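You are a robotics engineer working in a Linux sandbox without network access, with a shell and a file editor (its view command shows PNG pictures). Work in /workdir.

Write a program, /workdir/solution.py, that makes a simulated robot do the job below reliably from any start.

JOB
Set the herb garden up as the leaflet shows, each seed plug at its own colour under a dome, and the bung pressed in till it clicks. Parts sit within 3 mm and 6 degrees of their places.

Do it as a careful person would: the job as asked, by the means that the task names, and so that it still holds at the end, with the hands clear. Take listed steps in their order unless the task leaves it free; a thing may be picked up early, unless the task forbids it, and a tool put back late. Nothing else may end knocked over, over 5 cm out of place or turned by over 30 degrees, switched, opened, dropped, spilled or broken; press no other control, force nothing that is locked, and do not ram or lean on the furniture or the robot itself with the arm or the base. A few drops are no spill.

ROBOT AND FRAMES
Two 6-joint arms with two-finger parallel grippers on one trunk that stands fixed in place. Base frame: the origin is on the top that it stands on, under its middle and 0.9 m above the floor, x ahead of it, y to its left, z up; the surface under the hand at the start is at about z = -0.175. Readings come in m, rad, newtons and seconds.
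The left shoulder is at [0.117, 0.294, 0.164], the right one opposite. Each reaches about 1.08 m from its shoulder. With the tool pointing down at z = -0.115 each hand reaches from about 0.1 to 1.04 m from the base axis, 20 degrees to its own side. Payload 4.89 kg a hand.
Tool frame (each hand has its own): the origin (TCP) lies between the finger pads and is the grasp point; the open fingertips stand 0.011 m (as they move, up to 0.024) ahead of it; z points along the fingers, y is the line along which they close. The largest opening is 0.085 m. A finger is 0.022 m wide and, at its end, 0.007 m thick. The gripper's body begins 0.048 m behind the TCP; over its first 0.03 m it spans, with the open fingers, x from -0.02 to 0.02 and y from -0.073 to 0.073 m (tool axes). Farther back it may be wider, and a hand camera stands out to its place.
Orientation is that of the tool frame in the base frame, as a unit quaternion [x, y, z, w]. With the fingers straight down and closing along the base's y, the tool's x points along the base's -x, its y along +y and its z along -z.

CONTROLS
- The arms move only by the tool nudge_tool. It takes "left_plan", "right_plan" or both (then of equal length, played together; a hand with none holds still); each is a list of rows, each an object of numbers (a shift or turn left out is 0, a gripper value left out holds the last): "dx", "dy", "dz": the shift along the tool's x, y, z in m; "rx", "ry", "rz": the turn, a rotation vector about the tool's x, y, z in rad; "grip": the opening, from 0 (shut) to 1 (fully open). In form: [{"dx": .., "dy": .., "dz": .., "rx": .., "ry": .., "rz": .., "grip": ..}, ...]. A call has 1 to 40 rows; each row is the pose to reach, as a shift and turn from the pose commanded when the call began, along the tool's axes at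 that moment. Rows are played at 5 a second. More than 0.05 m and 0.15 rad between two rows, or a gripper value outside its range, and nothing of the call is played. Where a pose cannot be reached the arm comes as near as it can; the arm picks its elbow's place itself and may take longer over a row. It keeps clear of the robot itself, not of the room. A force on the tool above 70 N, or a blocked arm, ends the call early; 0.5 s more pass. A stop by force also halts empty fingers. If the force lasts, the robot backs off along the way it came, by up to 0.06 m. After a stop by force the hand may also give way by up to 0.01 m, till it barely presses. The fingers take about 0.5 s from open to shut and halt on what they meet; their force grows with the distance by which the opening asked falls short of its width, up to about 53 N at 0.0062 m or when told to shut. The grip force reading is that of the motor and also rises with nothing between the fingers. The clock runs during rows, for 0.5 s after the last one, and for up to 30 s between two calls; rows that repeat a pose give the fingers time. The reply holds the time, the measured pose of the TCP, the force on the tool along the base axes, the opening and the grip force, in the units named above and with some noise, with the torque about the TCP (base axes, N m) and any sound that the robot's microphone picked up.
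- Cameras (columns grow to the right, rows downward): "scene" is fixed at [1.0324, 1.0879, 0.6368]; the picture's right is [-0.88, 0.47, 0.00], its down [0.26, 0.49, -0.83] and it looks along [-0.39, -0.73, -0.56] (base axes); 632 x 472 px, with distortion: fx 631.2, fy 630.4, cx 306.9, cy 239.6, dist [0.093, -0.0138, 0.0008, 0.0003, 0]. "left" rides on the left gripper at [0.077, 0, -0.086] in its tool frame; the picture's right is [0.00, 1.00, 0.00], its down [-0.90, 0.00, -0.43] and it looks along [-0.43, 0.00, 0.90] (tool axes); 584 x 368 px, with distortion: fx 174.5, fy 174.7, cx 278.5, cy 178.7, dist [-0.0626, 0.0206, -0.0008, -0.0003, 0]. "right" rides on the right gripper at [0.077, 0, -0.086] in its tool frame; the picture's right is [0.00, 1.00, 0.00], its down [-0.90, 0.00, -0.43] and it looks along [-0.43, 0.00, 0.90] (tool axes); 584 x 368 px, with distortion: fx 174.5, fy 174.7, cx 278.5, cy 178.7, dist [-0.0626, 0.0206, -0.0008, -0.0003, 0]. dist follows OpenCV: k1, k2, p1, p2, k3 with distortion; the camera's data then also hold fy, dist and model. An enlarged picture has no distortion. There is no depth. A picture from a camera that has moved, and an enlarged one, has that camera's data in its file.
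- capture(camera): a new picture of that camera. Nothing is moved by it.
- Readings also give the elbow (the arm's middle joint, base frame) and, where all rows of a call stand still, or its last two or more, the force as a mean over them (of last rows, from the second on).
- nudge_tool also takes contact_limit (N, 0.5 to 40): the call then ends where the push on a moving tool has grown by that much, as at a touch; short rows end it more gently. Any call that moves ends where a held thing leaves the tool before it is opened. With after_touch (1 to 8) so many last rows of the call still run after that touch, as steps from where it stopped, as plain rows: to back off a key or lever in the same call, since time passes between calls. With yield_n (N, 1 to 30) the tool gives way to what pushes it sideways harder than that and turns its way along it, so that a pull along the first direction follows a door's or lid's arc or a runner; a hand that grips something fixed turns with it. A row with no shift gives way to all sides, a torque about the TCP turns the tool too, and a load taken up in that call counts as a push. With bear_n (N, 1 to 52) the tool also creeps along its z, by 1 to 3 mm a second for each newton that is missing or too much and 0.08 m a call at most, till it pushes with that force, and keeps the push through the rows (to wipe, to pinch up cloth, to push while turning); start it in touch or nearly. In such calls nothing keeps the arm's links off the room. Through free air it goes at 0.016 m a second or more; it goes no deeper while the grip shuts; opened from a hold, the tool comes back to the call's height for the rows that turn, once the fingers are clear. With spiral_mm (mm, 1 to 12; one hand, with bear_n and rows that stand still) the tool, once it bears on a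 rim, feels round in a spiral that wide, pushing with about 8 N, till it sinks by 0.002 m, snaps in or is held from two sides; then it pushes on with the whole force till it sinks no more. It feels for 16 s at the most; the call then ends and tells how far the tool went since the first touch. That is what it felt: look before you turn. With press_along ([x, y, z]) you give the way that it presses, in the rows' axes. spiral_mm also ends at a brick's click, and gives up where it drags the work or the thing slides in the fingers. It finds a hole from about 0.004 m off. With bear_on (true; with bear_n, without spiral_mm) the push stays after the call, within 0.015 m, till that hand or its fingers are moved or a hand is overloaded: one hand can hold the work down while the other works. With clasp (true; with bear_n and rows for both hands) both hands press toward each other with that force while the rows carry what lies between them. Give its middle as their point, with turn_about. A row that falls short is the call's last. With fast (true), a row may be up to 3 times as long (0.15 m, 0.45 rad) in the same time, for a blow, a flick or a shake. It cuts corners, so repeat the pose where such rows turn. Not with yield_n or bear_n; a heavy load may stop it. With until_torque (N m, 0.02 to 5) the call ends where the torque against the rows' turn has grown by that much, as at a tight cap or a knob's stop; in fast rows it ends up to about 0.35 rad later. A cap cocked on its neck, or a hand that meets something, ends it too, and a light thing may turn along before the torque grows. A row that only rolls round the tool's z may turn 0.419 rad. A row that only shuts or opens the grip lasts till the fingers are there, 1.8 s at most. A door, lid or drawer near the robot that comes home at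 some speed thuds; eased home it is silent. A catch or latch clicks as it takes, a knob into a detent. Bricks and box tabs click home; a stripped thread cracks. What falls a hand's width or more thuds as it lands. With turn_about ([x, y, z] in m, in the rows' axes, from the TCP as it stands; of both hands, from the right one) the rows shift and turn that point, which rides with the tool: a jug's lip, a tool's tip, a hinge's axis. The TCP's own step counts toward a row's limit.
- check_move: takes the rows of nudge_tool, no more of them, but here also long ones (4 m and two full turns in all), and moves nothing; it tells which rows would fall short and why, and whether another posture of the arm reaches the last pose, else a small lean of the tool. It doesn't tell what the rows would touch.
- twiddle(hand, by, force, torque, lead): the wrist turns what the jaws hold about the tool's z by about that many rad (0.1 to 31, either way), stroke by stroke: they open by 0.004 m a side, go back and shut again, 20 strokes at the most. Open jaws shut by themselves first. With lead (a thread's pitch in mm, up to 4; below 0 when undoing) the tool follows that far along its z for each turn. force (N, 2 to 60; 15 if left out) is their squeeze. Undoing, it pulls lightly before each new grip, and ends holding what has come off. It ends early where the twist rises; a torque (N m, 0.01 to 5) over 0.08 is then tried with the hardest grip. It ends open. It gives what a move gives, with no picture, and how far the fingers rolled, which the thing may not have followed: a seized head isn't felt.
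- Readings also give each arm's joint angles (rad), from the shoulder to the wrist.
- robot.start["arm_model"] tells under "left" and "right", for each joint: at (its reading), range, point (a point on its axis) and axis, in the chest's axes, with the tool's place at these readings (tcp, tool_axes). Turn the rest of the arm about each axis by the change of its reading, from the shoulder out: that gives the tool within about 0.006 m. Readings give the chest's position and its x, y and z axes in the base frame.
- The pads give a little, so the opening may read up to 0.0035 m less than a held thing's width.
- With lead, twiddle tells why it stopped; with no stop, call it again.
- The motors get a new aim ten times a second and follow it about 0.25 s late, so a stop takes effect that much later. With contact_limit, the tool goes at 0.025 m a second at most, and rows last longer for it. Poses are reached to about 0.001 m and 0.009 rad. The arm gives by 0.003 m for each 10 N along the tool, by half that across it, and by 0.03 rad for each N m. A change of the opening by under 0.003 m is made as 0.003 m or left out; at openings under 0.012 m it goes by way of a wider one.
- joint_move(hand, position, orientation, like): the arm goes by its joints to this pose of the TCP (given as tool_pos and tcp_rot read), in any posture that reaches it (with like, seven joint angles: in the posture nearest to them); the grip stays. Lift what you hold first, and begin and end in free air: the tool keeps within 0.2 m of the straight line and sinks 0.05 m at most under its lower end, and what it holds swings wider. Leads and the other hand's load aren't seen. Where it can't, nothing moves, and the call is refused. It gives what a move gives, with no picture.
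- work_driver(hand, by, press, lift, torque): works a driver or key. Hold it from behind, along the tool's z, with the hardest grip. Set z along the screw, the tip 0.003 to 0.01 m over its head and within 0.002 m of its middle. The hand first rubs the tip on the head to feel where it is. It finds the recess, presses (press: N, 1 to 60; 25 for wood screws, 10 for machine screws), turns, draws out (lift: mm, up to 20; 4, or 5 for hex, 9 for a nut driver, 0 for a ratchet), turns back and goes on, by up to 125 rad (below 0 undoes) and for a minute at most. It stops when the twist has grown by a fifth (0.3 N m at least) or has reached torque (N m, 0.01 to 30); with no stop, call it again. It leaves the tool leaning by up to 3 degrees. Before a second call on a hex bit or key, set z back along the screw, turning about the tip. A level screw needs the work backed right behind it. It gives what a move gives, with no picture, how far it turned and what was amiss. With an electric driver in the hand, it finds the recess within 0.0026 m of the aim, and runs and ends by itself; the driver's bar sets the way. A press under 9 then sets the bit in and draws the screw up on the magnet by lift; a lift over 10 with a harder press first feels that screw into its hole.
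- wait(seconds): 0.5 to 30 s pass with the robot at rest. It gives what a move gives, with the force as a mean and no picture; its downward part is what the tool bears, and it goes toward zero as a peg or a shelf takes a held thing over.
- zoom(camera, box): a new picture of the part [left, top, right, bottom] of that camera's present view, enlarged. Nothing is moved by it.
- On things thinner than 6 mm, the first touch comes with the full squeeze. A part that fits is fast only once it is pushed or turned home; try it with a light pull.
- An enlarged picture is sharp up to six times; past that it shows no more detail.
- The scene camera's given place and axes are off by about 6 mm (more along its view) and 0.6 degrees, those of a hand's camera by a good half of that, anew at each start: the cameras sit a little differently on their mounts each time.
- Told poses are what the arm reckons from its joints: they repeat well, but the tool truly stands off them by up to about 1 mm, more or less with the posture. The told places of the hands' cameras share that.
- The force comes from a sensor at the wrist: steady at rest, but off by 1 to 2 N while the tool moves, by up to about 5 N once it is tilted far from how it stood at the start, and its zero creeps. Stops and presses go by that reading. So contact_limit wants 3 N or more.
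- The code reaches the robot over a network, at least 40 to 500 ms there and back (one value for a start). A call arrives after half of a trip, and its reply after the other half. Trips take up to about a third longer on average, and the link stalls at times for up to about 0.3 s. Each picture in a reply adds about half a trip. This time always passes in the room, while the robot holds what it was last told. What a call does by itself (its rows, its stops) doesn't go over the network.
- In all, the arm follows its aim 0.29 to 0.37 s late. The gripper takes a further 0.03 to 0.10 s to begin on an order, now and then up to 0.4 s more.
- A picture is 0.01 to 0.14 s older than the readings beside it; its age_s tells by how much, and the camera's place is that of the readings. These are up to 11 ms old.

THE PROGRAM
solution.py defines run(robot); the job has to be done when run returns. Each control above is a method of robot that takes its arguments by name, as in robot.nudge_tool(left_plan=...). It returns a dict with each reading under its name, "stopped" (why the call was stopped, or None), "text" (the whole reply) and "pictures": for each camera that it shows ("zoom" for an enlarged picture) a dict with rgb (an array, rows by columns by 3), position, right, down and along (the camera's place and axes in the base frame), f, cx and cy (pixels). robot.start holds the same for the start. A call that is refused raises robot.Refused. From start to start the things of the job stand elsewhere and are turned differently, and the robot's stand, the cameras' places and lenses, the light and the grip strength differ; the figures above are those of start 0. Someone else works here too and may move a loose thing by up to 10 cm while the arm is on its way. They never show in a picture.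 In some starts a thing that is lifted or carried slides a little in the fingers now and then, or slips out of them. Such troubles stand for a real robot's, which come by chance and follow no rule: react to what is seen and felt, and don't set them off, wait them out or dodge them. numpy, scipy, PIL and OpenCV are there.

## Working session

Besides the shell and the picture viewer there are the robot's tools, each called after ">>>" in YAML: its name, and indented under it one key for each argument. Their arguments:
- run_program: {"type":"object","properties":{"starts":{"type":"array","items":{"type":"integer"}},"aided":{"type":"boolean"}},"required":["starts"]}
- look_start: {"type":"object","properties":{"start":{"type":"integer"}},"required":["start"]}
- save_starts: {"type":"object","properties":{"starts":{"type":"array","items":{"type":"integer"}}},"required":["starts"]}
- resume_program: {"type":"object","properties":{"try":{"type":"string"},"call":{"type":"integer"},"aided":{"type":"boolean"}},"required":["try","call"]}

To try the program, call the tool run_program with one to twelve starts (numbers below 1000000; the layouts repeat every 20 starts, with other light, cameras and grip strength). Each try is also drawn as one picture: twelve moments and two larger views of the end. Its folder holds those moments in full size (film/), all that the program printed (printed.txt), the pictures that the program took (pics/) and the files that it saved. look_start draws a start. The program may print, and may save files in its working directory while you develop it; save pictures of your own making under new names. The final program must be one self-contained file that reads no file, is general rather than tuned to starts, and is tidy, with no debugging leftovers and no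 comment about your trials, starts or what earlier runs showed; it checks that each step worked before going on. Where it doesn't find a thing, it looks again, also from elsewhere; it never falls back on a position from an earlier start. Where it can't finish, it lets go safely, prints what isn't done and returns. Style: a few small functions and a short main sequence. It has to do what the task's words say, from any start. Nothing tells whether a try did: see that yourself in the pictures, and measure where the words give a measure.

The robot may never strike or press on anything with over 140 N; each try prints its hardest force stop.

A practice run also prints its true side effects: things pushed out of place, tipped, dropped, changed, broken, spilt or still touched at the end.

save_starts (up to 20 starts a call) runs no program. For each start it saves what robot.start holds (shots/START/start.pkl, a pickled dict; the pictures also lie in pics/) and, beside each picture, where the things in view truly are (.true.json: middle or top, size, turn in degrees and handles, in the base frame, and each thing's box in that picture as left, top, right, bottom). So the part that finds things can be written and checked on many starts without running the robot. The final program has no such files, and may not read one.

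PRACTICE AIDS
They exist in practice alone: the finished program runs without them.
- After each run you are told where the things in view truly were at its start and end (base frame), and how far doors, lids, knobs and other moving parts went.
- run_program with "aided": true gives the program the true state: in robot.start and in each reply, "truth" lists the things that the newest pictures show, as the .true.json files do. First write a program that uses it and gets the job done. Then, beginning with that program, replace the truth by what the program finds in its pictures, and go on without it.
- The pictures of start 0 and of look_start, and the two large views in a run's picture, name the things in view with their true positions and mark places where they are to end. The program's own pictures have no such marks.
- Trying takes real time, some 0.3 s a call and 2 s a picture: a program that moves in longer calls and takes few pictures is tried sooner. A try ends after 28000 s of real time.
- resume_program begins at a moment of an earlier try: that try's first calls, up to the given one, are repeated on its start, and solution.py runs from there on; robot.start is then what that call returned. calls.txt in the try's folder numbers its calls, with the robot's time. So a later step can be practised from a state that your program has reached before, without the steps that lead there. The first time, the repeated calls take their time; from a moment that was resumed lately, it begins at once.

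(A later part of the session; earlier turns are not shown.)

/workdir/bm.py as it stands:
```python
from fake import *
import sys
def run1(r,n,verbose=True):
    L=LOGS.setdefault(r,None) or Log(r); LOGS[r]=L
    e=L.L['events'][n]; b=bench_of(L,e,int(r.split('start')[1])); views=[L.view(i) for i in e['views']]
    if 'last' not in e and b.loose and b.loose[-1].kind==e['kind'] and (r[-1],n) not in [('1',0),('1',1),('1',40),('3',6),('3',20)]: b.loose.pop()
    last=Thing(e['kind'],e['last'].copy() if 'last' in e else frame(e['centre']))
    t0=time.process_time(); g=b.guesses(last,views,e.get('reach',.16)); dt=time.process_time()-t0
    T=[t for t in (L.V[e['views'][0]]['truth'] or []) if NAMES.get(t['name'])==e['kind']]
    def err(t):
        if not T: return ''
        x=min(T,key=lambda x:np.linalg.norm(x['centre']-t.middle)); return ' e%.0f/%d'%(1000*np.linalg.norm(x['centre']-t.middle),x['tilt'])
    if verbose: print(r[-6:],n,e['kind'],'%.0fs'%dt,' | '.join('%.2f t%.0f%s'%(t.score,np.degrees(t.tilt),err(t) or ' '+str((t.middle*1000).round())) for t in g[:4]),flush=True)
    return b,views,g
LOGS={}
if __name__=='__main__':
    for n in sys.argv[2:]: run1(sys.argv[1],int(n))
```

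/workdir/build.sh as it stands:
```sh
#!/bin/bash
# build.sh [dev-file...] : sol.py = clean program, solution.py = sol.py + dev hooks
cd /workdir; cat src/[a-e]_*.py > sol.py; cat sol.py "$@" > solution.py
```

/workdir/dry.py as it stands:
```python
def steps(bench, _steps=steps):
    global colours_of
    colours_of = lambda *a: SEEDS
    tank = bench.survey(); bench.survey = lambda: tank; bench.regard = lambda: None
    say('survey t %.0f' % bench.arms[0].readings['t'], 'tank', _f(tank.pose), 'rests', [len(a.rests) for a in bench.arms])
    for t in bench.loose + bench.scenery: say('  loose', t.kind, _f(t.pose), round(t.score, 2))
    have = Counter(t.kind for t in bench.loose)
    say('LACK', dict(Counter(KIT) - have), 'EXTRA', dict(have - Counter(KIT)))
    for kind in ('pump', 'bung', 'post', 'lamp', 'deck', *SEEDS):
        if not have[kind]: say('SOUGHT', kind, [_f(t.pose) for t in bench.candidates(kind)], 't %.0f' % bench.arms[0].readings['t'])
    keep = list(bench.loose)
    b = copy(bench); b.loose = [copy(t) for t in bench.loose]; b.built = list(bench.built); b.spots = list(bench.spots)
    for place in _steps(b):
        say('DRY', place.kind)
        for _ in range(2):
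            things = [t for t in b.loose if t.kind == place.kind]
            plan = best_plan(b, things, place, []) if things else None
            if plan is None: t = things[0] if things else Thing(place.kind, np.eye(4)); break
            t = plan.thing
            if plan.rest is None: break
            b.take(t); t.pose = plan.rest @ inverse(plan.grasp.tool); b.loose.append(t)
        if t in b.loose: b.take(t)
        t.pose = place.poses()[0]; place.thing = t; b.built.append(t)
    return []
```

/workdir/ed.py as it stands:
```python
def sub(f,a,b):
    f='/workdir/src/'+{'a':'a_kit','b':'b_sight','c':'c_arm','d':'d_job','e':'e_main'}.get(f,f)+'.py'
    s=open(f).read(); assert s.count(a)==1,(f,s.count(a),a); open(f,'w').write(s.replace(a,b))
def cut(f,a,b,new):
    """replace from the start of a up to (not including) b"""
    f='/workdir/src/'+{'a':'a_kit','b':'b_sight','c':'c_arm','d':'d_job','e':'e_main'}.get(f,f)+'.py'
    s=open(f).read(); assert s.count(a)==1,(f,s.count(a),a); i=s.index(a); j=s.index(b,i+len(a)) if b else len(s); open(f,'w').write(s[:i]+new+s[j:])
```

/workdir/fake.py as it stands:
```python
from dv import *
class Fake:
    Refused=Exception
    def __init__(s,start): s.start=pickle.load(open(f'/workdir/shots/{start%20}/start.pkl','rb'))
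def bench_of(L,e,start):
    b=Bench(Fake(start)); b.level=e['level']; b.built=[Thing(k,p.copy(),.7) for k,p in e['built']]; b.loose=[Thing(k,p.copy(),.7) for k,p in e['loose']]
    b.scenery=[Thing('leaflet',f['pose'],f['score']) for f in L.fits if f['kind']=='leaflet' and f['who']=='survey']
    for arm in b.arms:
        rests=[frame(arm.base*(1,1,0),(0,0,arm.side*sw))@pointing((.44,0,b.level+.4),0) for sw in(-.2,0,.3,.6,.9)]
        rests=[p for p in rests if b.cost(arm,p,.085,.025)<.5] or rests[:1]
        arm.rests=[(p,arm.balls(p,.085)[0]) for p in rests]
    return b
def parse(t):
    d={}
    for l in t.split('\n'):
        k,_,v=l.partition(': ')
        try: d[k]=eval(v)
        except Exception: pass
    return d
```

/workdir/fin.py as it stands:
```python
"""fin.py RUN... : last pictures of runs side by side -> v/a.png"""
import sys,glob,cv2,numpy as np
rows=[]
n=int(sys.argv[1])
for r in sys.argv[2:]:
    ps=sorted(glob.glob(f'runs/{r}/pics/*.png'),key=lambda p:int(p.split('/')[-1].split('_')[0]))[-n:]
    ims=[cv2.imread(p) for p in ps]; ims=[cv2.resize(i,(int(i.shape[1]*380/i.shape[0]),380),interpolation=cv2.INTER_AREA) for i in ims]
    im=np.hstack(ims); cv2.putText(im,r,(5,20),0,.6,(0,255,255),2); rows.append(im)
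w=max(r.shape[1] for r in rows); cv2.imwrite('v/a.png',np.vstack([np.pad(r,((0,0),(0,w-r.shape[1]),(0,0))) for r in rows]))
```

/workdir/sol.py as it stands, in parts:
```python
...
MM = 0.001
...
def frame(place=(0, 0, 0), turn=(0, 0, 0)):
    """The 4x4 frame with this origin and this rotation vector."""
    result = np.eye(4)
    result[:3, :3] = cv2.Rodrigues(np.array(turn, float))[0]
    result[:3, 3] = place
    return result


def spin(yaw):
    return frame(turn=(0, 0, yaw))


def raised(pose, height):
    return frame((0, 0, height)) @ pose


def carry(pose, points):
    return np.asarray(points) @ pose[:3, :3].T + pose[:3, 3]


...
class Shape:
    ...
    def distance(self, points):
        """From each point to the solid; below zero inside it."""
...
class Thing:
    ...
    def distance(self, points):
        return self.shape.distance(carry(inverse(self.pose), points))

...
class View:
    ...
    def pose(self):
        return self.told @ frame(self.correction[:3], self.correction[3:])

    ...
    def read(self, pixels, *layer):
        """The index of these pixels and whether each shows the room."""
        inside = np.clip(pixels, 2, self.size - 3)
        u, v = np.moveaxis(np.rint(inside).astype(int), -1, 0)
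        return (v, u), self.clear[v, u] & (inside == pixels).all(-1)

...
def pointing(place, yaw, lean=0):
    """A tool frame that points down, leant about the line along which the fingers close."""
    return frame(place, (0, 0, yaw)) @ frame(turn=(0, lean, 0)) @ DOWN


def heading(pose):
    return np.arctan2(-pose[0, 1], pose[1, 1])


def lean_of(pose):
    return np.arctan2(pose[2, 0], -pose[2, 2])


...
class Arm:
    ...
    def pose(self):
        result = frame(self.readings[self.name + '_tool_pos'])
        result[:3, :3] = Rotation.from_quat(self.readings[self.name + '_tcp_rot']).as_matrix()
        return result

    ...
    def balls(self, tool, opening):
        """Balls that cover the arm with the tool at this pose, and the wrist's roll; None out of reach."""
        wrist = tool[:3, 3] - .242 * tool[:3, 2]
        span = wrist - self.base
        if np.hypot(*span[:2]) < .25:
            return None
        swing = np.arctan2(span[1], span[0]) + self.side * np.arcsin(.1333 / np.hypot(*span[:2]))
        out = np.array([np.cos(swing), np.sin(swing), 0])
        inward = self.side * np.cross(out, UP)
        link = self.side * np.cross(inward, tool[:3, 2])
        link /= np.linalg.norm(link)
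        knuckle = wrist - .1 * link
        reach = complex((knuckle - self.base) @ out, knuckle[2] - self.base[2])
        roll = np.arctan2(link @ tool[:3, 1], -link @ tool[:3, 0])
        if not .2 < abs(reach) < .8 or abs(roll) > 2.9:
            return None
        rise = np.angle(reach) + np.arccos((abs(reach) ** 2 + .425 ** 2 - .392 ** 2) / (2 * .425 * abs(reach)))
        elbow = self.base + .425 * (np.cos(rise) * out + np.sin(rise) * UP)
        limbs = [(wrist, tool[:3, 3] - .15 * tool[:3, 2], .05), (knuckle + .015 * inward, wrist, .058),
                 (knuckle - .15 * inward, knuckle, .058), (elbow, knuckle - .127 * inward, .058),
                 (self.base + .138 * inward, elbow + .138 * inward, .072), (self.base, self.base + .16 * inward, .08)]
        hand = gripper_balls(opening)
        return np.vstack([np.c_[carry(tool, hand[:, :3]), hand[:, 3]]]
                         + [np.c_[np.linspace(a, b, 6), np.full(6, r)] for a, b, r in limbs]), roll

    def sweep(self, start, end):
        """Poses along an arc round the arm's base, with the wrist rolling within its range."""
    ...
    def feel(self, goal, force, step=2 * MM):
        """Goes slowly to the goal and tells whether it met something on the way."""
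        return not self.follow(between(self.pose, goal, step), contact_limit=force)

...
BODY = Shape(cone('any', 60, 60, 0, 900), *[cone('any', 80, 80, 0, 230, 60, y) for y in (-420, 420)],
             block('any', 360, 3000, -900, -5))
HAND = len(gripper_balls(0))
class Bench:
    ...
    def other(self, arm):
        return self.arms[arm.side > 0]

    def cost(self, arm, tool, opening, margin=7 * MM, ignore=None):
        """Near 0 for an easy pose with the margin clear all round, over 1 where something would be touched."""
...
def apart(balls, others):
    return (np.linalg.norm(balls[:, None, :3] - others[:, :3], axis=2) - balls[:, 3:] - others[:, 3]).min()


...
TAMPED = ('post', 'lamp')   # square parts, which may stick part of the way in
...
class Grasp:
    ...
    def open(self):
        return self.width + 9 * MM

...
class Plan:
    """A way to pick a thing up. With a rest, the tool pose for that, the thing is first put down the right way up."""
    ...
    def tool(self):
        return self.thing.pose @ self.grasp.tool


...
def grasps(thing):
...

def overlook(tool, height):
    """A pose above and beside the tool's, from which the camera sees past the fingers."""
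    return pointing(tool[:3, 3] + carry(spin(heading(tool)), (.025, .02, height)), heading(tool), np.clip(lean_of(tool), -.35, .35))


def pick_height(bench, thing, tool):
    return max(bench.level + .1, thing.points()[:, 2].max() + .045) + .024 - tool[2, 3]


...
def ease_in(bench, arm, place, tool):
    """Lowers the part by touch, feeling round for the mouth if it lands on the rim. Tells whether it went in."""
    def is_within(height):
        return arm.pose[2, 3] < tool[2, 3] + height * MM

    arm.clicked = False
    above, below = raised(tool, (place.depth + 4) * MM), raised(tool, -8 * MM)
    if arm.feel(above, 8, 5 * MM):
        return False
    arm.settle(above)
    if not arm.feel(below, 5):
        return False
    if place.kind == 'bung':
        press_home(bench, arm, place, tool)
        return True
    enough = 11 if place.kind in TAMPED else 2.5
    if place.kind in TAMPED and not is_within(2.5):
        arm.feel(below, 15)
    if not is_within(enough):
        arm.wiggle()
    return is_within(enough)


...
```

View /workdir/runs/020_start17/film.png

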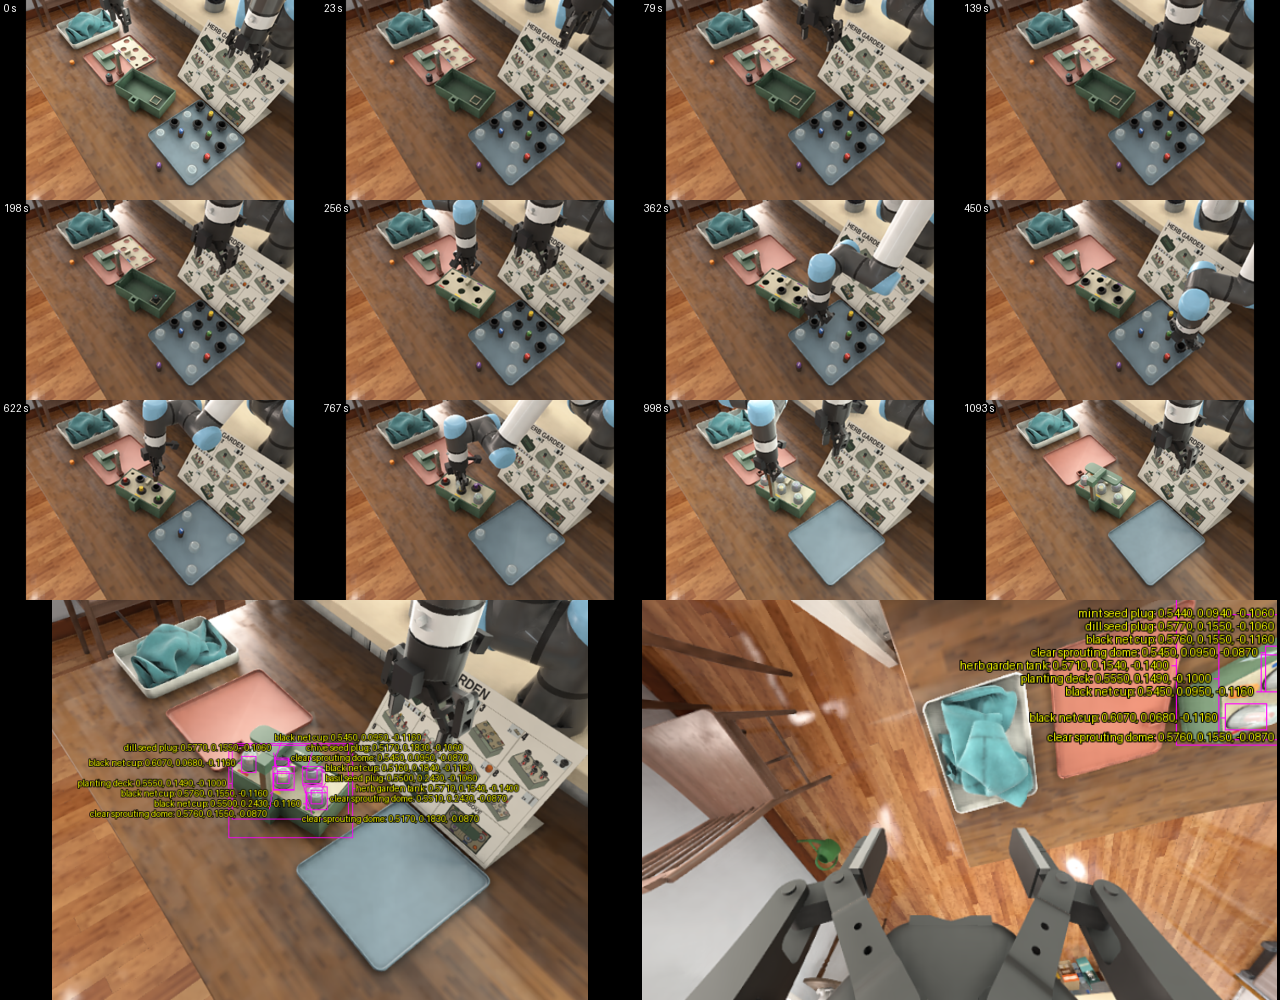

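```bash
cd /workdir && grep -A22 '^== purple' runs/020_start11/dev.txt | sed "s/'hardest press.*//" | cut -c1-170;  grep -A16 '^== blue' runs/020_start17/dev.txt | sed "s/'hardest press.*//" | cut -c1-170; grep -A14 '^== dome' runs/020_start11/dev.txt | head -18 | cut -c1-150; grep loose runs/020_start11/dev.txt; python fin.py 1 020_start17
```

```text
== purple (0, 0, 3) cpu 183 call 280
  plan cost 0.49 right (60.4 -155.6 -0.2) y0 t0.0 tool [63.4 -153.8 67.8] y30 l10 of 1 
  fit inspect purple [51] (59.8 -156.4 0.2) y0 t0.0 s0.71 moved [-0.5 -0.8 0.4] [0.0 0.0 0.0] 
  #289 t695 right contact_limit=4 [62.2 -155.0 68.1] F [-1.1 -0.3 1.2] open 25.6 0.1  
  #290 t698 right  [62.2 -155.0 68.2] F [-1.2 -0.2 1.0] open 14.8 13.0  
  #291 t700 right  [113.8 -69.7 158.6] F [-0.6 -0.5 0.8] open 11.6 0.0 the held thing left the tool 
  fit recheck dome [52, 53] (224.7 -109.0 3.6) y0 t0.0 s0.61 moved [-0.0 -0.5 -1.1] [0.0 0.0 0.0] 
  SEEK 2 purple [52, 53] [81.1 -117.4 27.9] t0 0.68 | [81.0 -117.4 27.6] t0 0.67
    CLOSE 3 purple [54, 55] [80.5 -117.3 26.9] t0 0.75 | [80.5 -117.3 27.0] t0 0.75
  plan cost 0.11 right (80.7 -117.5 -0.3) y-154 t0.5 tool [80.3 -117.1 66.1] y11 l-0 of 1 
  fit inspect purple [56] (81.0 -117.4 0.6) y-154 t0.5 s0.65 moved [0.3 0.1 0.9] [0.0 -0.0 -0.0] 
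  #310 t781 right contact_limit=4 [80.2 -116.9 67.2] F [-0.1 -0.5 0.9] open 25.6 0.1  
  #311 t783 right  [80.2 -117.0 67.1] F [-0.5 -0.7 0.5] open 14.4 13.8  
  fit measure_hold purple [57] (221.0 26.3 106.1) y-105 t0.6 s0.63 moved [-0.0 -0.0 -0.2] [0.1 -0.4 -0.0] 
  fit track deck [57] (258.3 63.4 62.8) y15 t0.0 s0.58/0.76 moved [-0.1 0.0 0.0] [0.0 0.0 0.0] 
  fit measure cup [57] (221.0 26.8 38.8) y15 t0.0 s0.78 moved [-0.1 -0.0 0.0] [0.0 0.0 -0.0] 
  #314 t790 right contact_limit=8 [221.2 26.6 151.8] F [-0.6 -0.3 0.9] open 14.4 15.0  
  #318 t800 right contact_limit=5 [220.9 26.0 108.8] F [-0.4 -0.4 1.6] open 14.4 14.0 touch 
  eased purple True off [0.2 -0.1 0.3]
  #319 t801 right  [220.9 26.0 108.8] F [-0.5 -0.5 0.7] open 25.6 0.0  
  fit track deck [58] (258.3 63.1 62.8) y15 t0.0 s0.71/0.85 moved [-0.1 -0.3 0.0] [0.0 0.0 -0.0] 
  fit sits_right purple [58] (221.0 26.0 42.6) y15 t0.1 s0.82 moved [0.1 -0.5 0.8] [-0.1 -0.1 -0.0] 
  fit sits_right purple [58] (221.1 26.2 41.8) y15 t0.0 s0.81 moved [0.2 0.2 0.0] [0.0 0.0 0.0] 
== blue (0, 0, 3) cpu 140 call 282
  plan cost 0.00 left (561.2 410.3 -171.8) y0 t0.0 tool [561.2 410.3 -105.4] y15 l0 of 1 
  fit inspect blue [51] (560.6 410.4 -171.3) y0 t0.0 s0.75 moved [-0.7 0.1 0.4] [0.0 0.0 0.0] 
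  #289 t654 left contact_limit=4 [561.2 410.4 -104.7] F [0.4 -0.4 0.6] open 26.1 0.1  
  #290 t656 left  [561.1 410.4 -104.5] F [0.1 0.0 0.7] open 14.8 15.3 the held thing left the tool 
  fit measure_hold blue [52] (543.4 96.1 -71.7) y-42 t0.2 s0.54 moved [-0.4 0.6 -2.1] [-0.1 0.2 -0.0] 
  fit track deck [52] (554.4 147.6 -113.0) y-72 t0.0 s0.66/0.84 moved [0.4 0.0 0.0] [0.0 0.0 -0.3] 
  fit measure cup [52] (543.7 95.2 -137.0) y-72 t0.0 s0.76 moved [-0.1 -0.0 0.0] [0.0 0.0 0.0] 
  #294 t664 left contact_limit=8 [544.0 94.4 -22.3] F [0.4 -0.4 0.1] open 14.4 12.8  
  #298 t674 left contact_limit=5 [545.1 94.8 -62.4] F [0.3 0.0 1.0] open 14.4 13.8 touch 
  #299 t691 left bear_n=10 spiral_mm=3 [546.6 97.3 -66.4] F [-2.5 0.2 7.7] open 14.4 13.9  !! {'the left tool went since the first touch': [0.0017, 0.0023, -0.0038]}
  eased blue True off [2.1 2.5 -1.3]
  #300 t693 left  [546.5 97.2 -66.4] F [-0.7 -0.1 0.6] open 25.7 0.0  
  fit track deck [53] (554.3 147.4 -113.0) y-72 t0.0 s0.67/0.81 moved [-0.1 -0.2 0.0] [0.0 0.0 -0.1] 
  fit sits_right blue [53] (545.0 97.5 -132.6) y-72 t0.3 s0.81 moved [1.5 2.4 1.3] [-0.3 -0.1 0.0] 
  fit sits_right blue [53] (545.5 97.1 -134.0) y-72 t0.0 s0.79 moved [0.5 -0.4 0.0] [0.0 0.0 0.0] 
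  sits blue True in tank (45.1 -24.3 41.0) y-0 t0.0
== dome (0, 0, 32.5) cpu 234 call 341
  plan cost 0.16 left (224.3 -109.0 4.5) y0 t0.0 tool [224.3 -109.0 31.7] y-60 l0 of 6 
  plan cost 0.16 left (372.8 -108.9 4.4) y0 t0.0 tool [372.8 -108.9 31.6] y-45 l0 of 6 
  plan cost 0.20 left (298.0 -236.5 4.2) y0 t0.0 tool [298.0 -236.5 31.4] y-60 l0 of 6 
  plan cost 0.21 right (445.9 -300.0 5.0) y0 t0.0 tool [448.9 -300.0 33.8] y-0 l10 of 6 
  #343 t878 right  [474.3 -280.1 124.5] F [-1.1 -0.3 0.8] open 52.8 0.1  
  fit inspect dome [62] (446.4 -300.2 5.0) y0 t0.0 s0.74 moved [0.5 -0.2 -0.0] [0.0 0.0 0.0] 
  #349 t889 right contact_limit=4 [449.1 -300.6 33.1] F [-0.4 0.0 1.5] open 52.8 0.0  
  #350 t891 right  [449.1 -300.6 33.4] F [-0.1 0.1 1.7] open 42.4 27.4  
  fit measure_hold dome [63] (163.5 61.3 120.8) y60 t0.2 s0.59 moved [-0.5 -0.4 -0.9] [-0.2 0.2 0.0] 
  fit track deck [63] (258.1 63.1 62.8) y15 t0.0 s0.64/0.88 moved [-0.3 -0.1 0.0] [0.0 0.0 0.1] 
  fit measure cup [63] (162.9 62.0 38.8) y15 t0.0 s0.74 moved [-0.3 0.6 0.0] [0.0 0.0 0.0] 
  #354 t900 right contact_limit=8 [164.6 64.4 131.0] F [-0.9 -0.6 1.2] open 42.4 27.2  
  #358 t908 right contact_limit=5 [165.1 65.0 99.9] F [-0.6 0.0 1.8] open 45.2 43.3 touch 
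  eased dome True off [0.3 0.4 -0.7]
--
== dome (0, 0, 32.5) cpu 281 call 362
  plan cost 0.06 right (298.0 -236.5 4.2) y0 t0.0 tool [298.0 -236.5 31.4] y15 l0 of 5 
  loose pump (210.4 308.0 1.9) y0 t0.0 0.44
  loose deck (414.9 401.0 1.9) y-93 t0.0 0.52
  loose cup (431.5 695.2 3.3) y0 t0.0 0.24
  loose dome (223.7 -108.9 1.8) y0 t0.0 0.55
  loose post (591.0 -98.2 3.1) y-1 t0.0 0.24
  loose post (270.8 305.8 4.0) y2 t0.0 0.42
  loose lamp (332.9 437.7 3.7) y-93 t0.0 0.25
  loose purple (60.4 -155.6 -0.2) y0 t0.0 0.32
  loose cup (447.8 -108.1 3.3) y0 t0.0 0.77
  loose cup (447.1 -236.6 4.1) y0 t0.0 0.78
  loose cup (299.1 -108.3 3.9) y0 t0.0 0.79
  loose cup (372.8 -300.6 4.5) y0 t0.0 0.79
  loose cup (373.1 -172.2 3.0) y0 t0.0 0.83
  loose dome (378.1 -107.1 3.9) y0 t0.0 0.54
  loose dome (225.3 -300.0 3.7) y0 t0.0 0.63
  loose dome (446.6 -300.1 4.9) y0 t0.0 0.64
  loose dome (299.2 -236.3 3.2) y0 t0.0 0.69
  loose green (372.9 -236.5 3.7) y0 t0.0 0.81
  loose yellow (447.3 -172.3 4.0) y0 t0.0 0.7
  loose red (298.9 -300.2 3.7) y0 t0.0 0.72
  loose blue (271.0 -180.3 3.8) y0 t0.0 0.65
  loose leaflet (497.9 -101.2 2.7) y-90 t59.3 0.66
```

View /workdir/v/a.png

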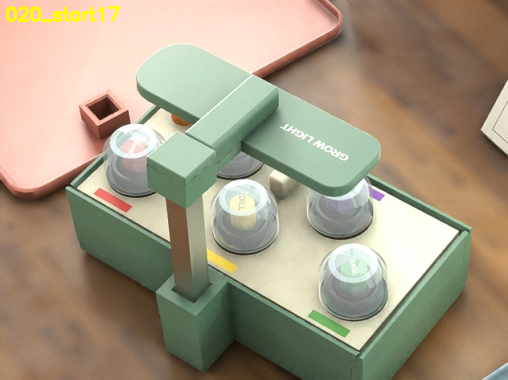

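```bash
cd /workdir && for r in runs/0{15,17,18,20}*; do grep -B5 -A5 spiral_mm $r/dev.txt | grep -E 'measure(_hold)? (dome|cup|pump|deck|green|red|blue|yellow|purple) .*moved|limit=5|spiral|eased|sits ' | sed "s/'hardest press.*//; s/contact_limit/cl/; s/it sank and bears again, or is held from two sides/SANK/; s/'the .* tool went since the first touch'//" | grep -v 'measure cup' | cut -c1-150; done | head -70
```

```text
  fit measure dome [64] (584.3 -88.7 -52.9) y-25 t0.6 s0.52 moved [0.1 -0.2 0.1] [-0.1 -0.2 0.0] 
  #316 t742 left cl=5 [584.6 -88.9 -71.8] F [0.3 0.2 -0.5] open 43.1 23.4 touch 
  #317 t760 left bear_n=10 spiral_mm=3 [583.1 -89.9 -77.8] F [1.7 2.4 5.6] open 45.1 33.7  !! {: [-0.002, -0.0007, -0.0006]}
  eased dome True off [-1.1 -1.3 -1.1]
  #160 t414 right cl=5 [481.0 -27.1 20.2] F [-0.8 0.1 1.1] open 16.0 36.1 touch 
  #161 t422 right bear_n=10 spiral_mm=3 [479.8 -25.2 -1.7] F [-1.0 0.4 1.2] open 16.0 36.2 SANK !! {: [-0.001, 0.0019, -0.0216]}
  eased post True off [-1.1 1.5 1.1]
  fit measure pump [26] (526.1 -54.2 -131.1) y140 t1.7 s0.39 moved [0.6 0.4 -1.8] [-1.5 0.8 0.0] 
  #103 t290 right cl=5 [526.1 -54.2 -109.3] F [-0.2 0.9 1.0] open 32.0 20.9 touch 
  #104 t308 right bear_n=10 spiral_mm=3 [524.2 -54.2 -109.8] F [1.7 -3.0 9.1] open 32.0 20.4  !! {: [-0.002, -0.0003, -0.0003]}
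  eased pump False off [-2.1 -0.4 8.5]
  fit measure pump [28] (527.0 -54.6 -128.3) y140 t0.8 s0.37 moved [1.7 0.5 -0.5] [-0.8 0.5 0.0] 
  #120 t346 right cl=5 [525.3 -54.6 -109.6] F [0.2 0.1 1.1] open 32.0 20.5 touch 
  #121 t363 right bear_n=10 spiral_mm=3 [526.4 -56.7 -110.0] F [3.3 3.0 6.1] open 32.0 20.7  !! {: [0.0009, -0.0022, -0.0004]}
  eased pump False off [0.9 -2.2 7.8]
  fit measure pump [30] (527.6 -53.7 -130.2) y140 t1.6 s0.39 moved [2.0 0.8 -1.8] [-1.7 0.8 -0.0] 
  #137 t402 right cl=5 [525.0 -55.0 -110.0] F [0.4 0.0 1.2] open 32.0 20.7 touch 
  #138 t419 right bear_n=10 spiral_mm=3 [528.7 -56.6 -110.5] F [0.2 2.3 6.7] open 32.0 20.1  !! {: [0.0035, -0.0018, -0.0005]}
  eased pump False off [4.1 -2.0 5.5]
  fit measure pump [16] (537.8 207.2 -126.2) y-12 t0.9 s0.61 moved [1.7 1.0 2.0] [0.8 -0.7 0.0] 
  #61 t173 right cl=5 [537.2 207.5 -114.6] F [1.9 1.0 0.6] open 31.6 30.2 touch 
  #62 t176 right bear_n=10 spiral_mm=3 [537.1 209.0 -122.2] F [0.3 -0.8 0.6] open 31.6 30.9 SANK !! {: [0.0002, 0.0009, -0.0074]}
  eased pump True off [1.2 1.7 -1.3]
  sits pump True in tank (-60.7 -0.5 12.0) y0 t0.0
  fit measure dome [57] (578.6 155.6 -53.1) y-42 t0.6 s0.63 moved [0.4 0.3 0.2] [0.1 -0.4 0.0] 
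  #332 t719 left cl=5 [578.2 154.5 -70.7] F [-0.3 -0.2 0.6] open 42.9 22.6 touch 
  #333 t737 left bear_n=10 spiral_mm=3 [575.4 153.1 -76.7] F [0.8 -2.0 8.3] open 44.9 34.9  !! {: [-0.003, -0.0015, -0.0004]}
  eased dome True off [-2.5 -2.2 -0.2]
  fit measure dome [60] (606.9 68.8 -52.7) y-56 t0.4 s0.60 moved [0.2 0.1 -0.2] [0.1 -0.2 -0.0] 
  #353 t777 left cl=5 [605.6 68.0 -70.5] F [-0.2 0.1 0.5] open 42.9 23.6 touch 
  #354 t780 left bear_n=10 spiral_mm=3 [605.9 67.7 -76.5] F [0.0 0.1 0.7] open 44.9 33.8 SANK !! {: [0.0001, 0.0, -0.0058]}
  eased dome True off [1.0 -0.6 -0.9]
  #443 t948 right cl=5 [632.0 174.0 19.7] F [0.6 0.1 0.0] open 16.0 32.0 touch 
  #444 t965 right bear_n=10 spiral_mm=3 [631.2 176.5 19.7] F [-1.4 -2.5 7.4] open 16.0 32.8  !! {: [-0.001, 0.0024, -0.0002]}
  eased post False off [-0.8 2.4 25.5]
  #458 t1000 right cl=5 [631.8 174.7 19.2] F [0.4 -0.1 -0.2] open 16.0 32.7 touch 
  #459 t1017 right bear_n=10 spiral_mm=3 [629.4 174.8 18.9] F [2.1 -1.8 6.4] open 16.0 32.1  !! {: [-0.0027, 0.0, -0.0004]}
  eased post False off [-2.6 0.0 22.3]
  #473 t1052 right cl=5 [632.4 174.6 21.6] F [0.5 -0.1 0.2] open 16.0 32.0 touch 
  #474 t1059 right bear_n=10 spiral_mm=3 [630.2 175.3 -3.4] F [0.5 0.0 0.3] open 16.0 32.8 SANK !! {: [-0.0023, 0.0006, -0.0248]}
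  eased post True off [-2.1 0.4 -0.2]
  #505 t1130 right cl=5 [633.4 174.6 35.0] F [0.2 0.0 0.2] open 30.0 45.8 touch 
  #506 t1148 right bear_n=10 spiral_mm=3 [633.2 172.9 30.4] F [-1.9 -0.4 6.0] open 30.0 45.7  !! {: [0.0, -0.0021, -0.0044]}
  eased lamp False off [-0.1 -1.7 5.8]
  #518 t1181 right cl=5 [632.8 174.8 36.6] F [0.5 0.1 -0.1] open 30.0 45.7 touch 
  #519 t1199 right bear_n=10 spiral_mm=3 [632.7 172.7 33.8] F [-2.4 0.2 4.7] open 30.0 45.8  !! {: [0.0005, -0.002, -0.0025]}
  eased lamp False off [-0.1 -2.1 9.2]
  fit measure_hold pump [16] (536.3 206.8 -127.5) y-12 t0.8 s0.63 moved [1.1 0.7 0.9] [0.7 -0.8 0.1] 
  #61 t181 right cl=5 [538.1 208.3 -114.7] F [1.4 0.0 -0.2] open 31.6 30.8 touch 
  #62 t188 right bear_n=10 spiral_mm=3 [538.8 210.7 -121.6] F [0.9 -0.8 1.1] open 31.6 30.4 SANK !! {: [0.0003, 0.0021, 0.0]}
  eased pump True off [1.8 2.6 -1.7]
  sits pump True in tank (-60.8 -0.2 12.0) y-0 t0.0
  fit measure_hold blue [52] (543.4 96.1 -71.7) y-42 t0.2 s0.54 moved [-0.4 0.6 -2.1] [-0.1 0.2 -0.0] 
  #298 t674 left cl=5 [545.1 94.8 -62.4] F [0.3 0.0 1.0] open 14.4 13.8 touch 
  #299 t691 left bear_n=10 spiral_mm=3 [546.6 97.3 -66.4] F [-2.5 0.2 7.7] open 14.4 13.9  !! {: [0.0017, 0.0023, -0.0038]}
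  eased blue True off [2.1 2.5 -1.3]
  fit measure_hold dome [58] (578.0 155.6 -53.9) y-42 t0.4 s0.62 moved [-0.0 -0.2 -0.5] [0.2 -0.3 -0.0] 
  #338 t773 left cl=5 [577.8 155.1 -70.6] F [0.0 -0.6 0.9] open 42.9 24.7 touch 
  #339 t791 left bear_n=10 spiral_mm=3 [575.3 154.4 -76.7] F [1.8 -2.3 7.5] open 44.9 35.5  !! {: [-0.0028, -0.0005, -0.0002]}
  eased dome True off [-2.1 -0.4 -0.4]
  fit measure_hold dome [67] (544.1 96.3 -53.0) y-57 t0.6 s0.65 moved [-0.4 0.4 -0.4] [0.1 0.4 -0.0] 
  #399 t916 left cl=5 [547.6 89.8 -63.3] F [0.0 -0.9 0.5] open 42.9 23.7 touch 
  #400 t919 left bear_n=10 spiral_mm=3 [548.0 89.6 -72.8] F [-0.9 -0.6 1.0] open 44.9 33.9 SANK !! {: [0.0001, 0.0, -0.0093]}
  eased dome True off [0.5 -0.5 0.0]
```

```bash
cd /workdir && cat > t18.py <<'E'
from bm import *
import sol
L=Log('020_start11'); e=L.L['events'][-1]; b=bench_of(L,e,11)
def why(b,arm,tool,op,ignore=None):
    posture=arm.balls(tool,op)
    if posture is None: return 'reach'
    balls,roll=posture; r={}
    for t in b.loose+b.built+b.scenery:
        if t is not ignore: d=t.distance(balls[:,:3])-balls[:,3]; r[t.kind+str(d.argmin())]=d.min()
    d=BODY.distance(balls[:HAND+18,:3])-balls[:HAND+18,3]; r['BODY%d'%d.argmin()]=d.min()
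    r['other']=max(apart(balls,p)-.03 for _,p in b.other(arm).rests)
    r['table']=(balls[:,2]-balls[:,3]).min()-b.level+.0035
    k=min(r,key=r.get); return '%s %.0f'%(k,r[k]*1000)
print([(t.kind,(t.middle*1000).round()) for t in b.loose])
bung=Thing('bung',frame((.1921,.3789,.003)),.7); b.loose=[t for t in b.loose if t.kind in('post','lamp')]+[bung]
if __name__=='__main__':
  for arm in b.arms:
    rows=[]
    for g in grasps(bung):
        p=Plan(0,arm,bung,g); h=pick_height(b,bung,p.tool); P=(p.tool,raised(p.tool,h/3),raised(p.tool,h*2/3),raised(p.tool,h),overlook(p.tool,h))
        c=[b.cost(arm,q,g.open,ignore=bung) for q in P]
        rows.append((max(c[:3]),np.degrees(heading(p.tool)).round(),np.degrees(lean_of(p.tool)).round(),[why(b,arm,q,g.open,bung) for q in P]))
    rows.sort(key=lambda r:r[0])
    for r in rows[:8]: print(arm.name,round(r[0],2),*r[1:])
E
python t18.py
```

```text
[('cup', array([431., 695.,  24.])), ('post', array([591., -98.,  76.])), ('post', array([271., 306.,  77.])), ('lamp', array([291., 440.,  17.])), ('bung', array([192., 379.,  14.])), ('dome', array([538., -57.,  20.])), ('dome', array([ 446., -300.,   21.])), ('dome', array([ 225., -109.,   20.])), ('blue', array([ 270., -181.,   32.])), ('dome', array([ 373., -109.,   21.])), ('dome', array([ 298., -237.,   21.])), ('dome', array([ 225., -300.,   21.]))]
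left 0.0 30.0 46.0 ['table 16', 'post94 29', 'post94 29', 'post94 29', 'reach']
left 0.0 15.0 46.0 ['post49 14', 'post49 14', 'post49 14', 'post49 23', 'reach']
left 0.1 45.0 46.0 ['post94 6', 'post94 6', 'post94 6', 'post94 6', 'reach']
left 1.09 -0.0 32.0 ['post50 -1', 'post50 -1', 'post49 10', 'post49 27', 'BODY58 20']
left 1.21 180.0 -32.0 ['post53 -1', 'post53 -1', 'post52 10', 'post52 27', 'reach']
left 1.38 -15.0 32.0 ['post64 -3', 'post50 7', 'post56 18', 'BODY58 27', 'BODY58 25']
left 1.47 165.0 -32.0 ['post64 -3', 'post53 7', 'post57 15', 'post58 26', 'reach']
left 1.71 -0.0 46.0 ['post50 -5', 'post50 -5', 'post49 -4', 'post49 12', 'BODY58 24']
right 0.05 -165.0 -32.0 ['post52 12', 'other 11', 'post52 13', 'other 5', 'other -5']
right 1.12 180.0 -32.0 ['post53 -1', 'post53 -1', 'post52 10', 'other -1', 'other -9']
right 1.41 165.0 -32.0 ['post64 -3', 'post53 7', 'post57 15', 'other 10', 'other -22']
right 1.59 -165.0 -20.0 ['other -4', 'other -2', 'other 5', 'other 12', 'other -9']
right 1.6 180.0 -20.0 ['other -4', 'other -2', 'other 5', 'other 14', 'other -13']
right 1.65 -150.0 -20.0 ['other -4', 'other -2', 'other 5', 'other 4', 'other -11']
right 1.67 165.0 -20.0 ['other -4', 'other -2', 'other 5', 'other 5', 'other -26']
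right 1.72 -0.0 46.0 ['post50 -5', 'post50 -5', 'post49 -4', 'other -2', 'other 4']
```

```bash
cd /workdir && python - <<'E'
from ed import *
cut('e',"def overlook(tool, height):","def pick_height",'''def overlook(tool, height):
    """A pose above and beside the tool's, leant but little, from which the camera sees past the fingers."""
    ahead = np.interp(lean_of(tool), (.35, .8), (.025, .11))
    place = tool[:3, 3] + carry(spin(heading(tool)), (ahead, .02, height))
    return pointing(place, heading(tool), np.clip(lean_of(tool), -.35, .35))


''')
sub('e','''    if place.kind in TAMPED and not is_within(2.5):
        arm.feel(below, 15)
''','''    if not is_within(2.5):
        arm.feel(below, 15 if place.kind in TAMPED else 10, MM)
''')
E
./build.sh; python t18.py | head -5; cat > t20.py <<'E'
from t18 import *
e=L.L['events'][-1]; b=bench_of(L,e,11)
n=[x for x in L.L['notes'] if x[0]==341][0]; d=parse(n[2]); b.arms[0].readings.update(d); arm=b.arms[0]
print([(a.pose[:3,3]*1000).round() for a in b.arms],np.degrees(heading(arm.pose)),np.degrees(lean_of(arm.pose)))
for xy,yaw in (((.2243,-.109),-60),((.3728,-.1089),-45)):
  goal=overlook(pointing((*xy,.0317),np.radians(yaw)),.093); print('goal',b.cost(arm,goal,.05),why(b,arm,goal,.05))
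  for h in (.13,.2,.3,.4):
    ends=[raised(p,max(h-p[2,3],0)) for p in (arm.pose,goal)]
    print(h,[why(b,arm,p,arm.opening) for p in arm.sweep(*ends)])
E
python t20.py
```

```text
[('cup', array([431., 695.,  24.])), ('post', array([591., -98.,  76.])), ('post', array([271., 306.,  77.])), ('lamp', array([291., 440.,  17.])), ('bung', array([192., 379.,  14.])), ('dome', array([538., -57.,  20.])), ('dome', array([ 446., -300.,   21.])), ('dome', array([ 225., -109.,   20.])), ('blue', array([ 270., -181.,   32.])), ('dome', array([ 373., -109.,   21.])), ('dome', array([ 298., -237.,   21.])), ('dome', array([ 225., -300.,   21.]))]
left 0.0 30.0 46.0 ['table 16', 'post94 29', 'post94 29', 'post94 29', 'post94 21']
left 0.0 15.0 46.0 ['post49 14', 'post49 14', 'post49 14', 'post49 23', 'post94 47']
left 0.1 45.0 46.0 ['post94 6', 'post94 6', 'post94 6', 'post94 6', 'post94 -1']
left 1.09 -0.0 32.0 ['post50 -1', 'post50 -1', 'post49 10', 'post49 27', 'post49 37']
[('cup', array([431., 695.,  24.])), ('post', array([591., -98.,  76.])), ('post', array([271., 306.,  77.])), ('lamp', array([291., 440.,  17.])), ('bung', array([192., 379.,  14.])), ('dome', array([538., -57.,  20.])), ('dome', array([ 446., -300.,   21.])), ('dome', array([ 225., -109.,   20.])), ('blue', array([ 270., -181.,   32.])), ('dome', array([ 373., -109.,   21.])), ('dome', array([ 298., -237.,   21.])), ('dome', array([ 225., -300.,   21.]))]
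[array([468.,  80., 343.]), array([ 576., -326.,  311.])] 0.11447692961329094 -0.11447692961329094
goal 0.001101057053867773 blue0 62
0.13 ['table 87', 'table 87', 'table 87', 'table 87', 'table 87', 'table 87', 'table 87', 'table 87', 'table 87', 'table 87', 'table 87', 'table 87', 'table 87', 'blue0 84', 'other 71']
0.2 ['table 87', 'table 87', 'table 87', 'table 87', 'table 87', 'table 87', 'table 87', 'table 87', 'table 87', 'table 87', 'table 87', 'other 84', 'other 64']
0.3 ['table 87', 'table 87', 'table 87', 'table 87', 'table 87', 'table 87', 'table 87', 'table 87', 'table 87', 'BODY65 74']
0.4 ['table 87', 'table 87', 'table 87', 'table 87', 'table 87', 'table 87', 'table 87', 'table 87', 'BODY65 74']
goal 1.1378291504123806e-05 dome32 67
0.13 ['table 87', 'table 87', 'table 87', 'table 87', 'table 87', 'table 87', 'table 87', 'table 87', 'table 87', 'table 87', 'table 87', 'table 87', 'dome32 83']
0.2 ['table 87', 'table 87', 'table 87', 'table 87', 'table 87', 'table 87', 'table 87', 'table 87', 'table 87', 'table 87', 'table 87']
0.3 ['table 87', 'table 87', 'table 87', 'table 87', 'table 87', 'table 87', 'table 87', 'table 87', 'table 87']
0.4 ['table 87', 'table 87', 'table 87', 'table 87', 'table 87', 'table 87', 'table 87', 'table 87']
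```

```bash
cd /workdir && python - <<'E'
from bm import *
L=Log('020_start11')
for n,name,t in L.L['notes']:
    if 338<=n<=345:
        d=parse(t); print(n,name,d.get('t'),d.get('left_tool_pos'),d.get('right_tool_pos'),d.get('left_opening'),[l for l in t.split('\n') if 'stop' in l][:2])
E
grep -B6 -A3 -m1 '^== dome' runs/020_start11/dev.txt | cut -c1-140
```

```text
338 nudge_tool 838.9 [0.3333, 0.7648, 0.4042] [0.3104, 0.0511, 0.1091] 0.0256 []
339 nudge_tool 840.6 [0.3333, 0.7648, 0.4042] [0.3099, 0.051, 0.1665] 0.0256 []
340 nudge_tool 842.2 [0.3333, 0.7648, 0.4042] [0.314, 0.0824, 0.1663] 0.0256 []
341 zoom None None None None []
342 nudge_tool 877.2 [0.3334, 0.7647, 0.4042] [0.4753, -0.2796, 0.1257] 0.0256 []
343 nudge_tool 878.4 [0.3333, 0.7648, 0.4042] [0.4743, -0.2801, 0.1245] 0.0256 []
344 zoom None None None None []
345 nudge_tool 880.7 [0.3334, 0.7647, 0.4042] [0.4498, -0.3001, 0.1248] 0.0256 []
  eased blue True off [0.3 0.6 0.4]
  #338 t839 right  [310.4 51.1 109.1] F [-0.3 -0.4 1.1] open 25.6 0.1  
  fit track deck [61] (258.4 63.2 62.8) y15 t0.0 s0.75/0.91 moved [-0.1 0.3 0.0] [0.0 0.0 0.0] 
  fit sits_right blue [61] (310.1 50.9 43.0) y15 t0.2 s0.80 moved [0.1 0.2 1.2] [-0.2 0.2 0.0] 
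  fit sits_right blue [61] (310.6 51.3 41.8) y15 t0.0 s0.79 moved [0.5 0.4 0.0] [0.0 0.0 0.0] 
  sits blue True in tank (47.1 -25.9 41.0) y-0 t0.0
== dome (0, 0, 32.5) cpu 234 call 341
  plan cost 0.16 left (224.3 -109.0 4.5) y0 t0.0 tool [224.3 -109.0 31.7] y-60 l0 of 6 
  plan cost 0.16 left (372.8 -108.9 4.4) y0 t0.0 tool [372.8 -108.9 31.6] y-45 l0 of 6 
  plan cost 0.20 left (298.0 -236.5 4.2) y0 t0.0 tool [298.0 -236.5 31.4] y-60 l0 of 6 
```

```bash
cd /workdir && python - <<'E'
from ed import *
sub('c',"(self.base, self.base + .16 * inward, .08)]","(self.base, self.base + .14 * inward, .075)]")
s=open('dry.py').read()
s=s.replace("    global colours_of\n","""    if bench.arms[0].pose[2, 3] > .22:
        yield from (p for p in _steps(bench) if p.kind in ('pump', 'deck', 'bung', 'post', 'lamp'))
        return
    global colours_of
""").replace("    return []\n","")
open('dry.py','w').write(s)
E
./build.sh; sed -i 's/x\[0\]==341/x[0]==340/' t20.py; python t20.py | tail -10 | cut -c1-250;  python t14.py | grep -E 'pump|bung|post|lamp'; python - <<'E'
import pickle
print([round(pickle.load(open(f'/workdir/shots/{n}/start.pkl','rb'))['left_tool_pos'][2],2) for n in range(20)])
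E
./build.sh dev.py dry.py
```

```text
goal 0.001101057053867773 blue0 62
0.13 ['post94 16', 'post94 16', 'post94 16', 'post94 17', 'post94 19', 'post94 23', 'post94 26', 'post94 31', 'post94 36', 'post94 42', 'post94 48', 'post94 55', 'post94 61', 'post94 68', 'post94 75', 'post94 82', 'post94 89', 'table 92', 'table 92',
0.2 ['post94 16', 'post94 16', 'post94 16', 'post94 17', 'post94 20', 'post94 23', 'post94 27', 'post94 32', 'post94 38', 'post94 44', 'post94 50', 'post94 57', 'post94 63', 'post94 70', 'post94 78', 'post94 85', 'table 92', 'table 92', 'table 92', '
0.3 ['post94 16', 'post94 15', 'post94 16', 'post94 18', 'post94 21', 'post94 25', 'post94 30', 'post94 36', 'post94 42', 'post94 49', 'post94 56', 'post94 63', 'post94 71', 'post94 78', 'post94 86', 'table 92', 'table 92', 'table 92', 'table 92', 't
0.4 ['post94 16', 'post94 15', 'post94 16', 'post94 19', 'post94 22', 'post94 27', 'post94 32', 'post94 39', 'post94 46', 'post94 53', 'post94 60', 'post94 68', 'post94 76', 'post94 85', 'table 92', 'table 92', 'table 92', 'table 92', 'table 92', 'ta
goal 1.1378291504123806e-05 dome32 67
0.13 ['post94 16', 'post94 16', 'post94 16', 'post94 16', 'post94 18', 'post94 20', 'post94 23', 'post94 27', 'post94 31', 'post94 36', 'post94 41', 'post94 46', 'post94 52', 'post94 58', 'post94 63', 'post94 69', 'post94 76', 'post94 82', 'post94 88
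0.2 ['post94 16', 'post94 16', 'post94 16', 'post94 17', 'post94 18', 'post94 21', 'post94 24', 'post94 28', 'post94 32', 'post94 37', 'post94 42', 'post94 48', 'post94 54', 'post94 60', 'post94 66', 'post94 72', 'post94 78', 'post94 85', 'post94 91'
0.3 ['post94 16', 'post94 16', 'post94 16', 'post94 17', 'post94 19', 'post94 22', 'post94 26', 'post94 31', 'post94 36', 'post94 41', 'post94 47', 'post94 53', 'post94 60', 'post94 66', 'post94 73', 'post94 80', 'post94 87', 'table 92', 'table 92', 
0.4 ['post94 16', 'post94 16', 'post94 16', 'post94 17', 'post94 20', 'post94 23', 'post94 28', 'post94 33', 'post94 38', 'post94 45', 'post94 51', 'post94 58', 'post94 64', 'post94 72', 'post94 79', 'post94 86', 'table 92', 'table 92', 'table 92', '
pump cost 0.87 left [206. 295.  44.] y-90 l46 pick 0.02 REST [130. 204.  41.] 2.1 s
pump cost 0.42 left [121. 199.  46.] y-45 l20 pick 0.00  2.1 s
bung cost 0.65 right [213. 375.  44.] y-150 l-20 pick 0.06  1.1 s
post cost 0.21 left [273. 306. 130.] y-3 l10 pick 0.00  0.3 s
lamp cost 0.19 left [335. 438.  34.] y-3 l10 pick 0.01  0.1 s
[0.12, 0.16, 0.16, 0.16, 0.14, 0.17, 0.18, 0.16, 0.12, 0.12, 0.17, 0.34, 0.12, 0.13, 0.18, 0.12, 0.12, 0.15, 0.12, 0.14]
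```

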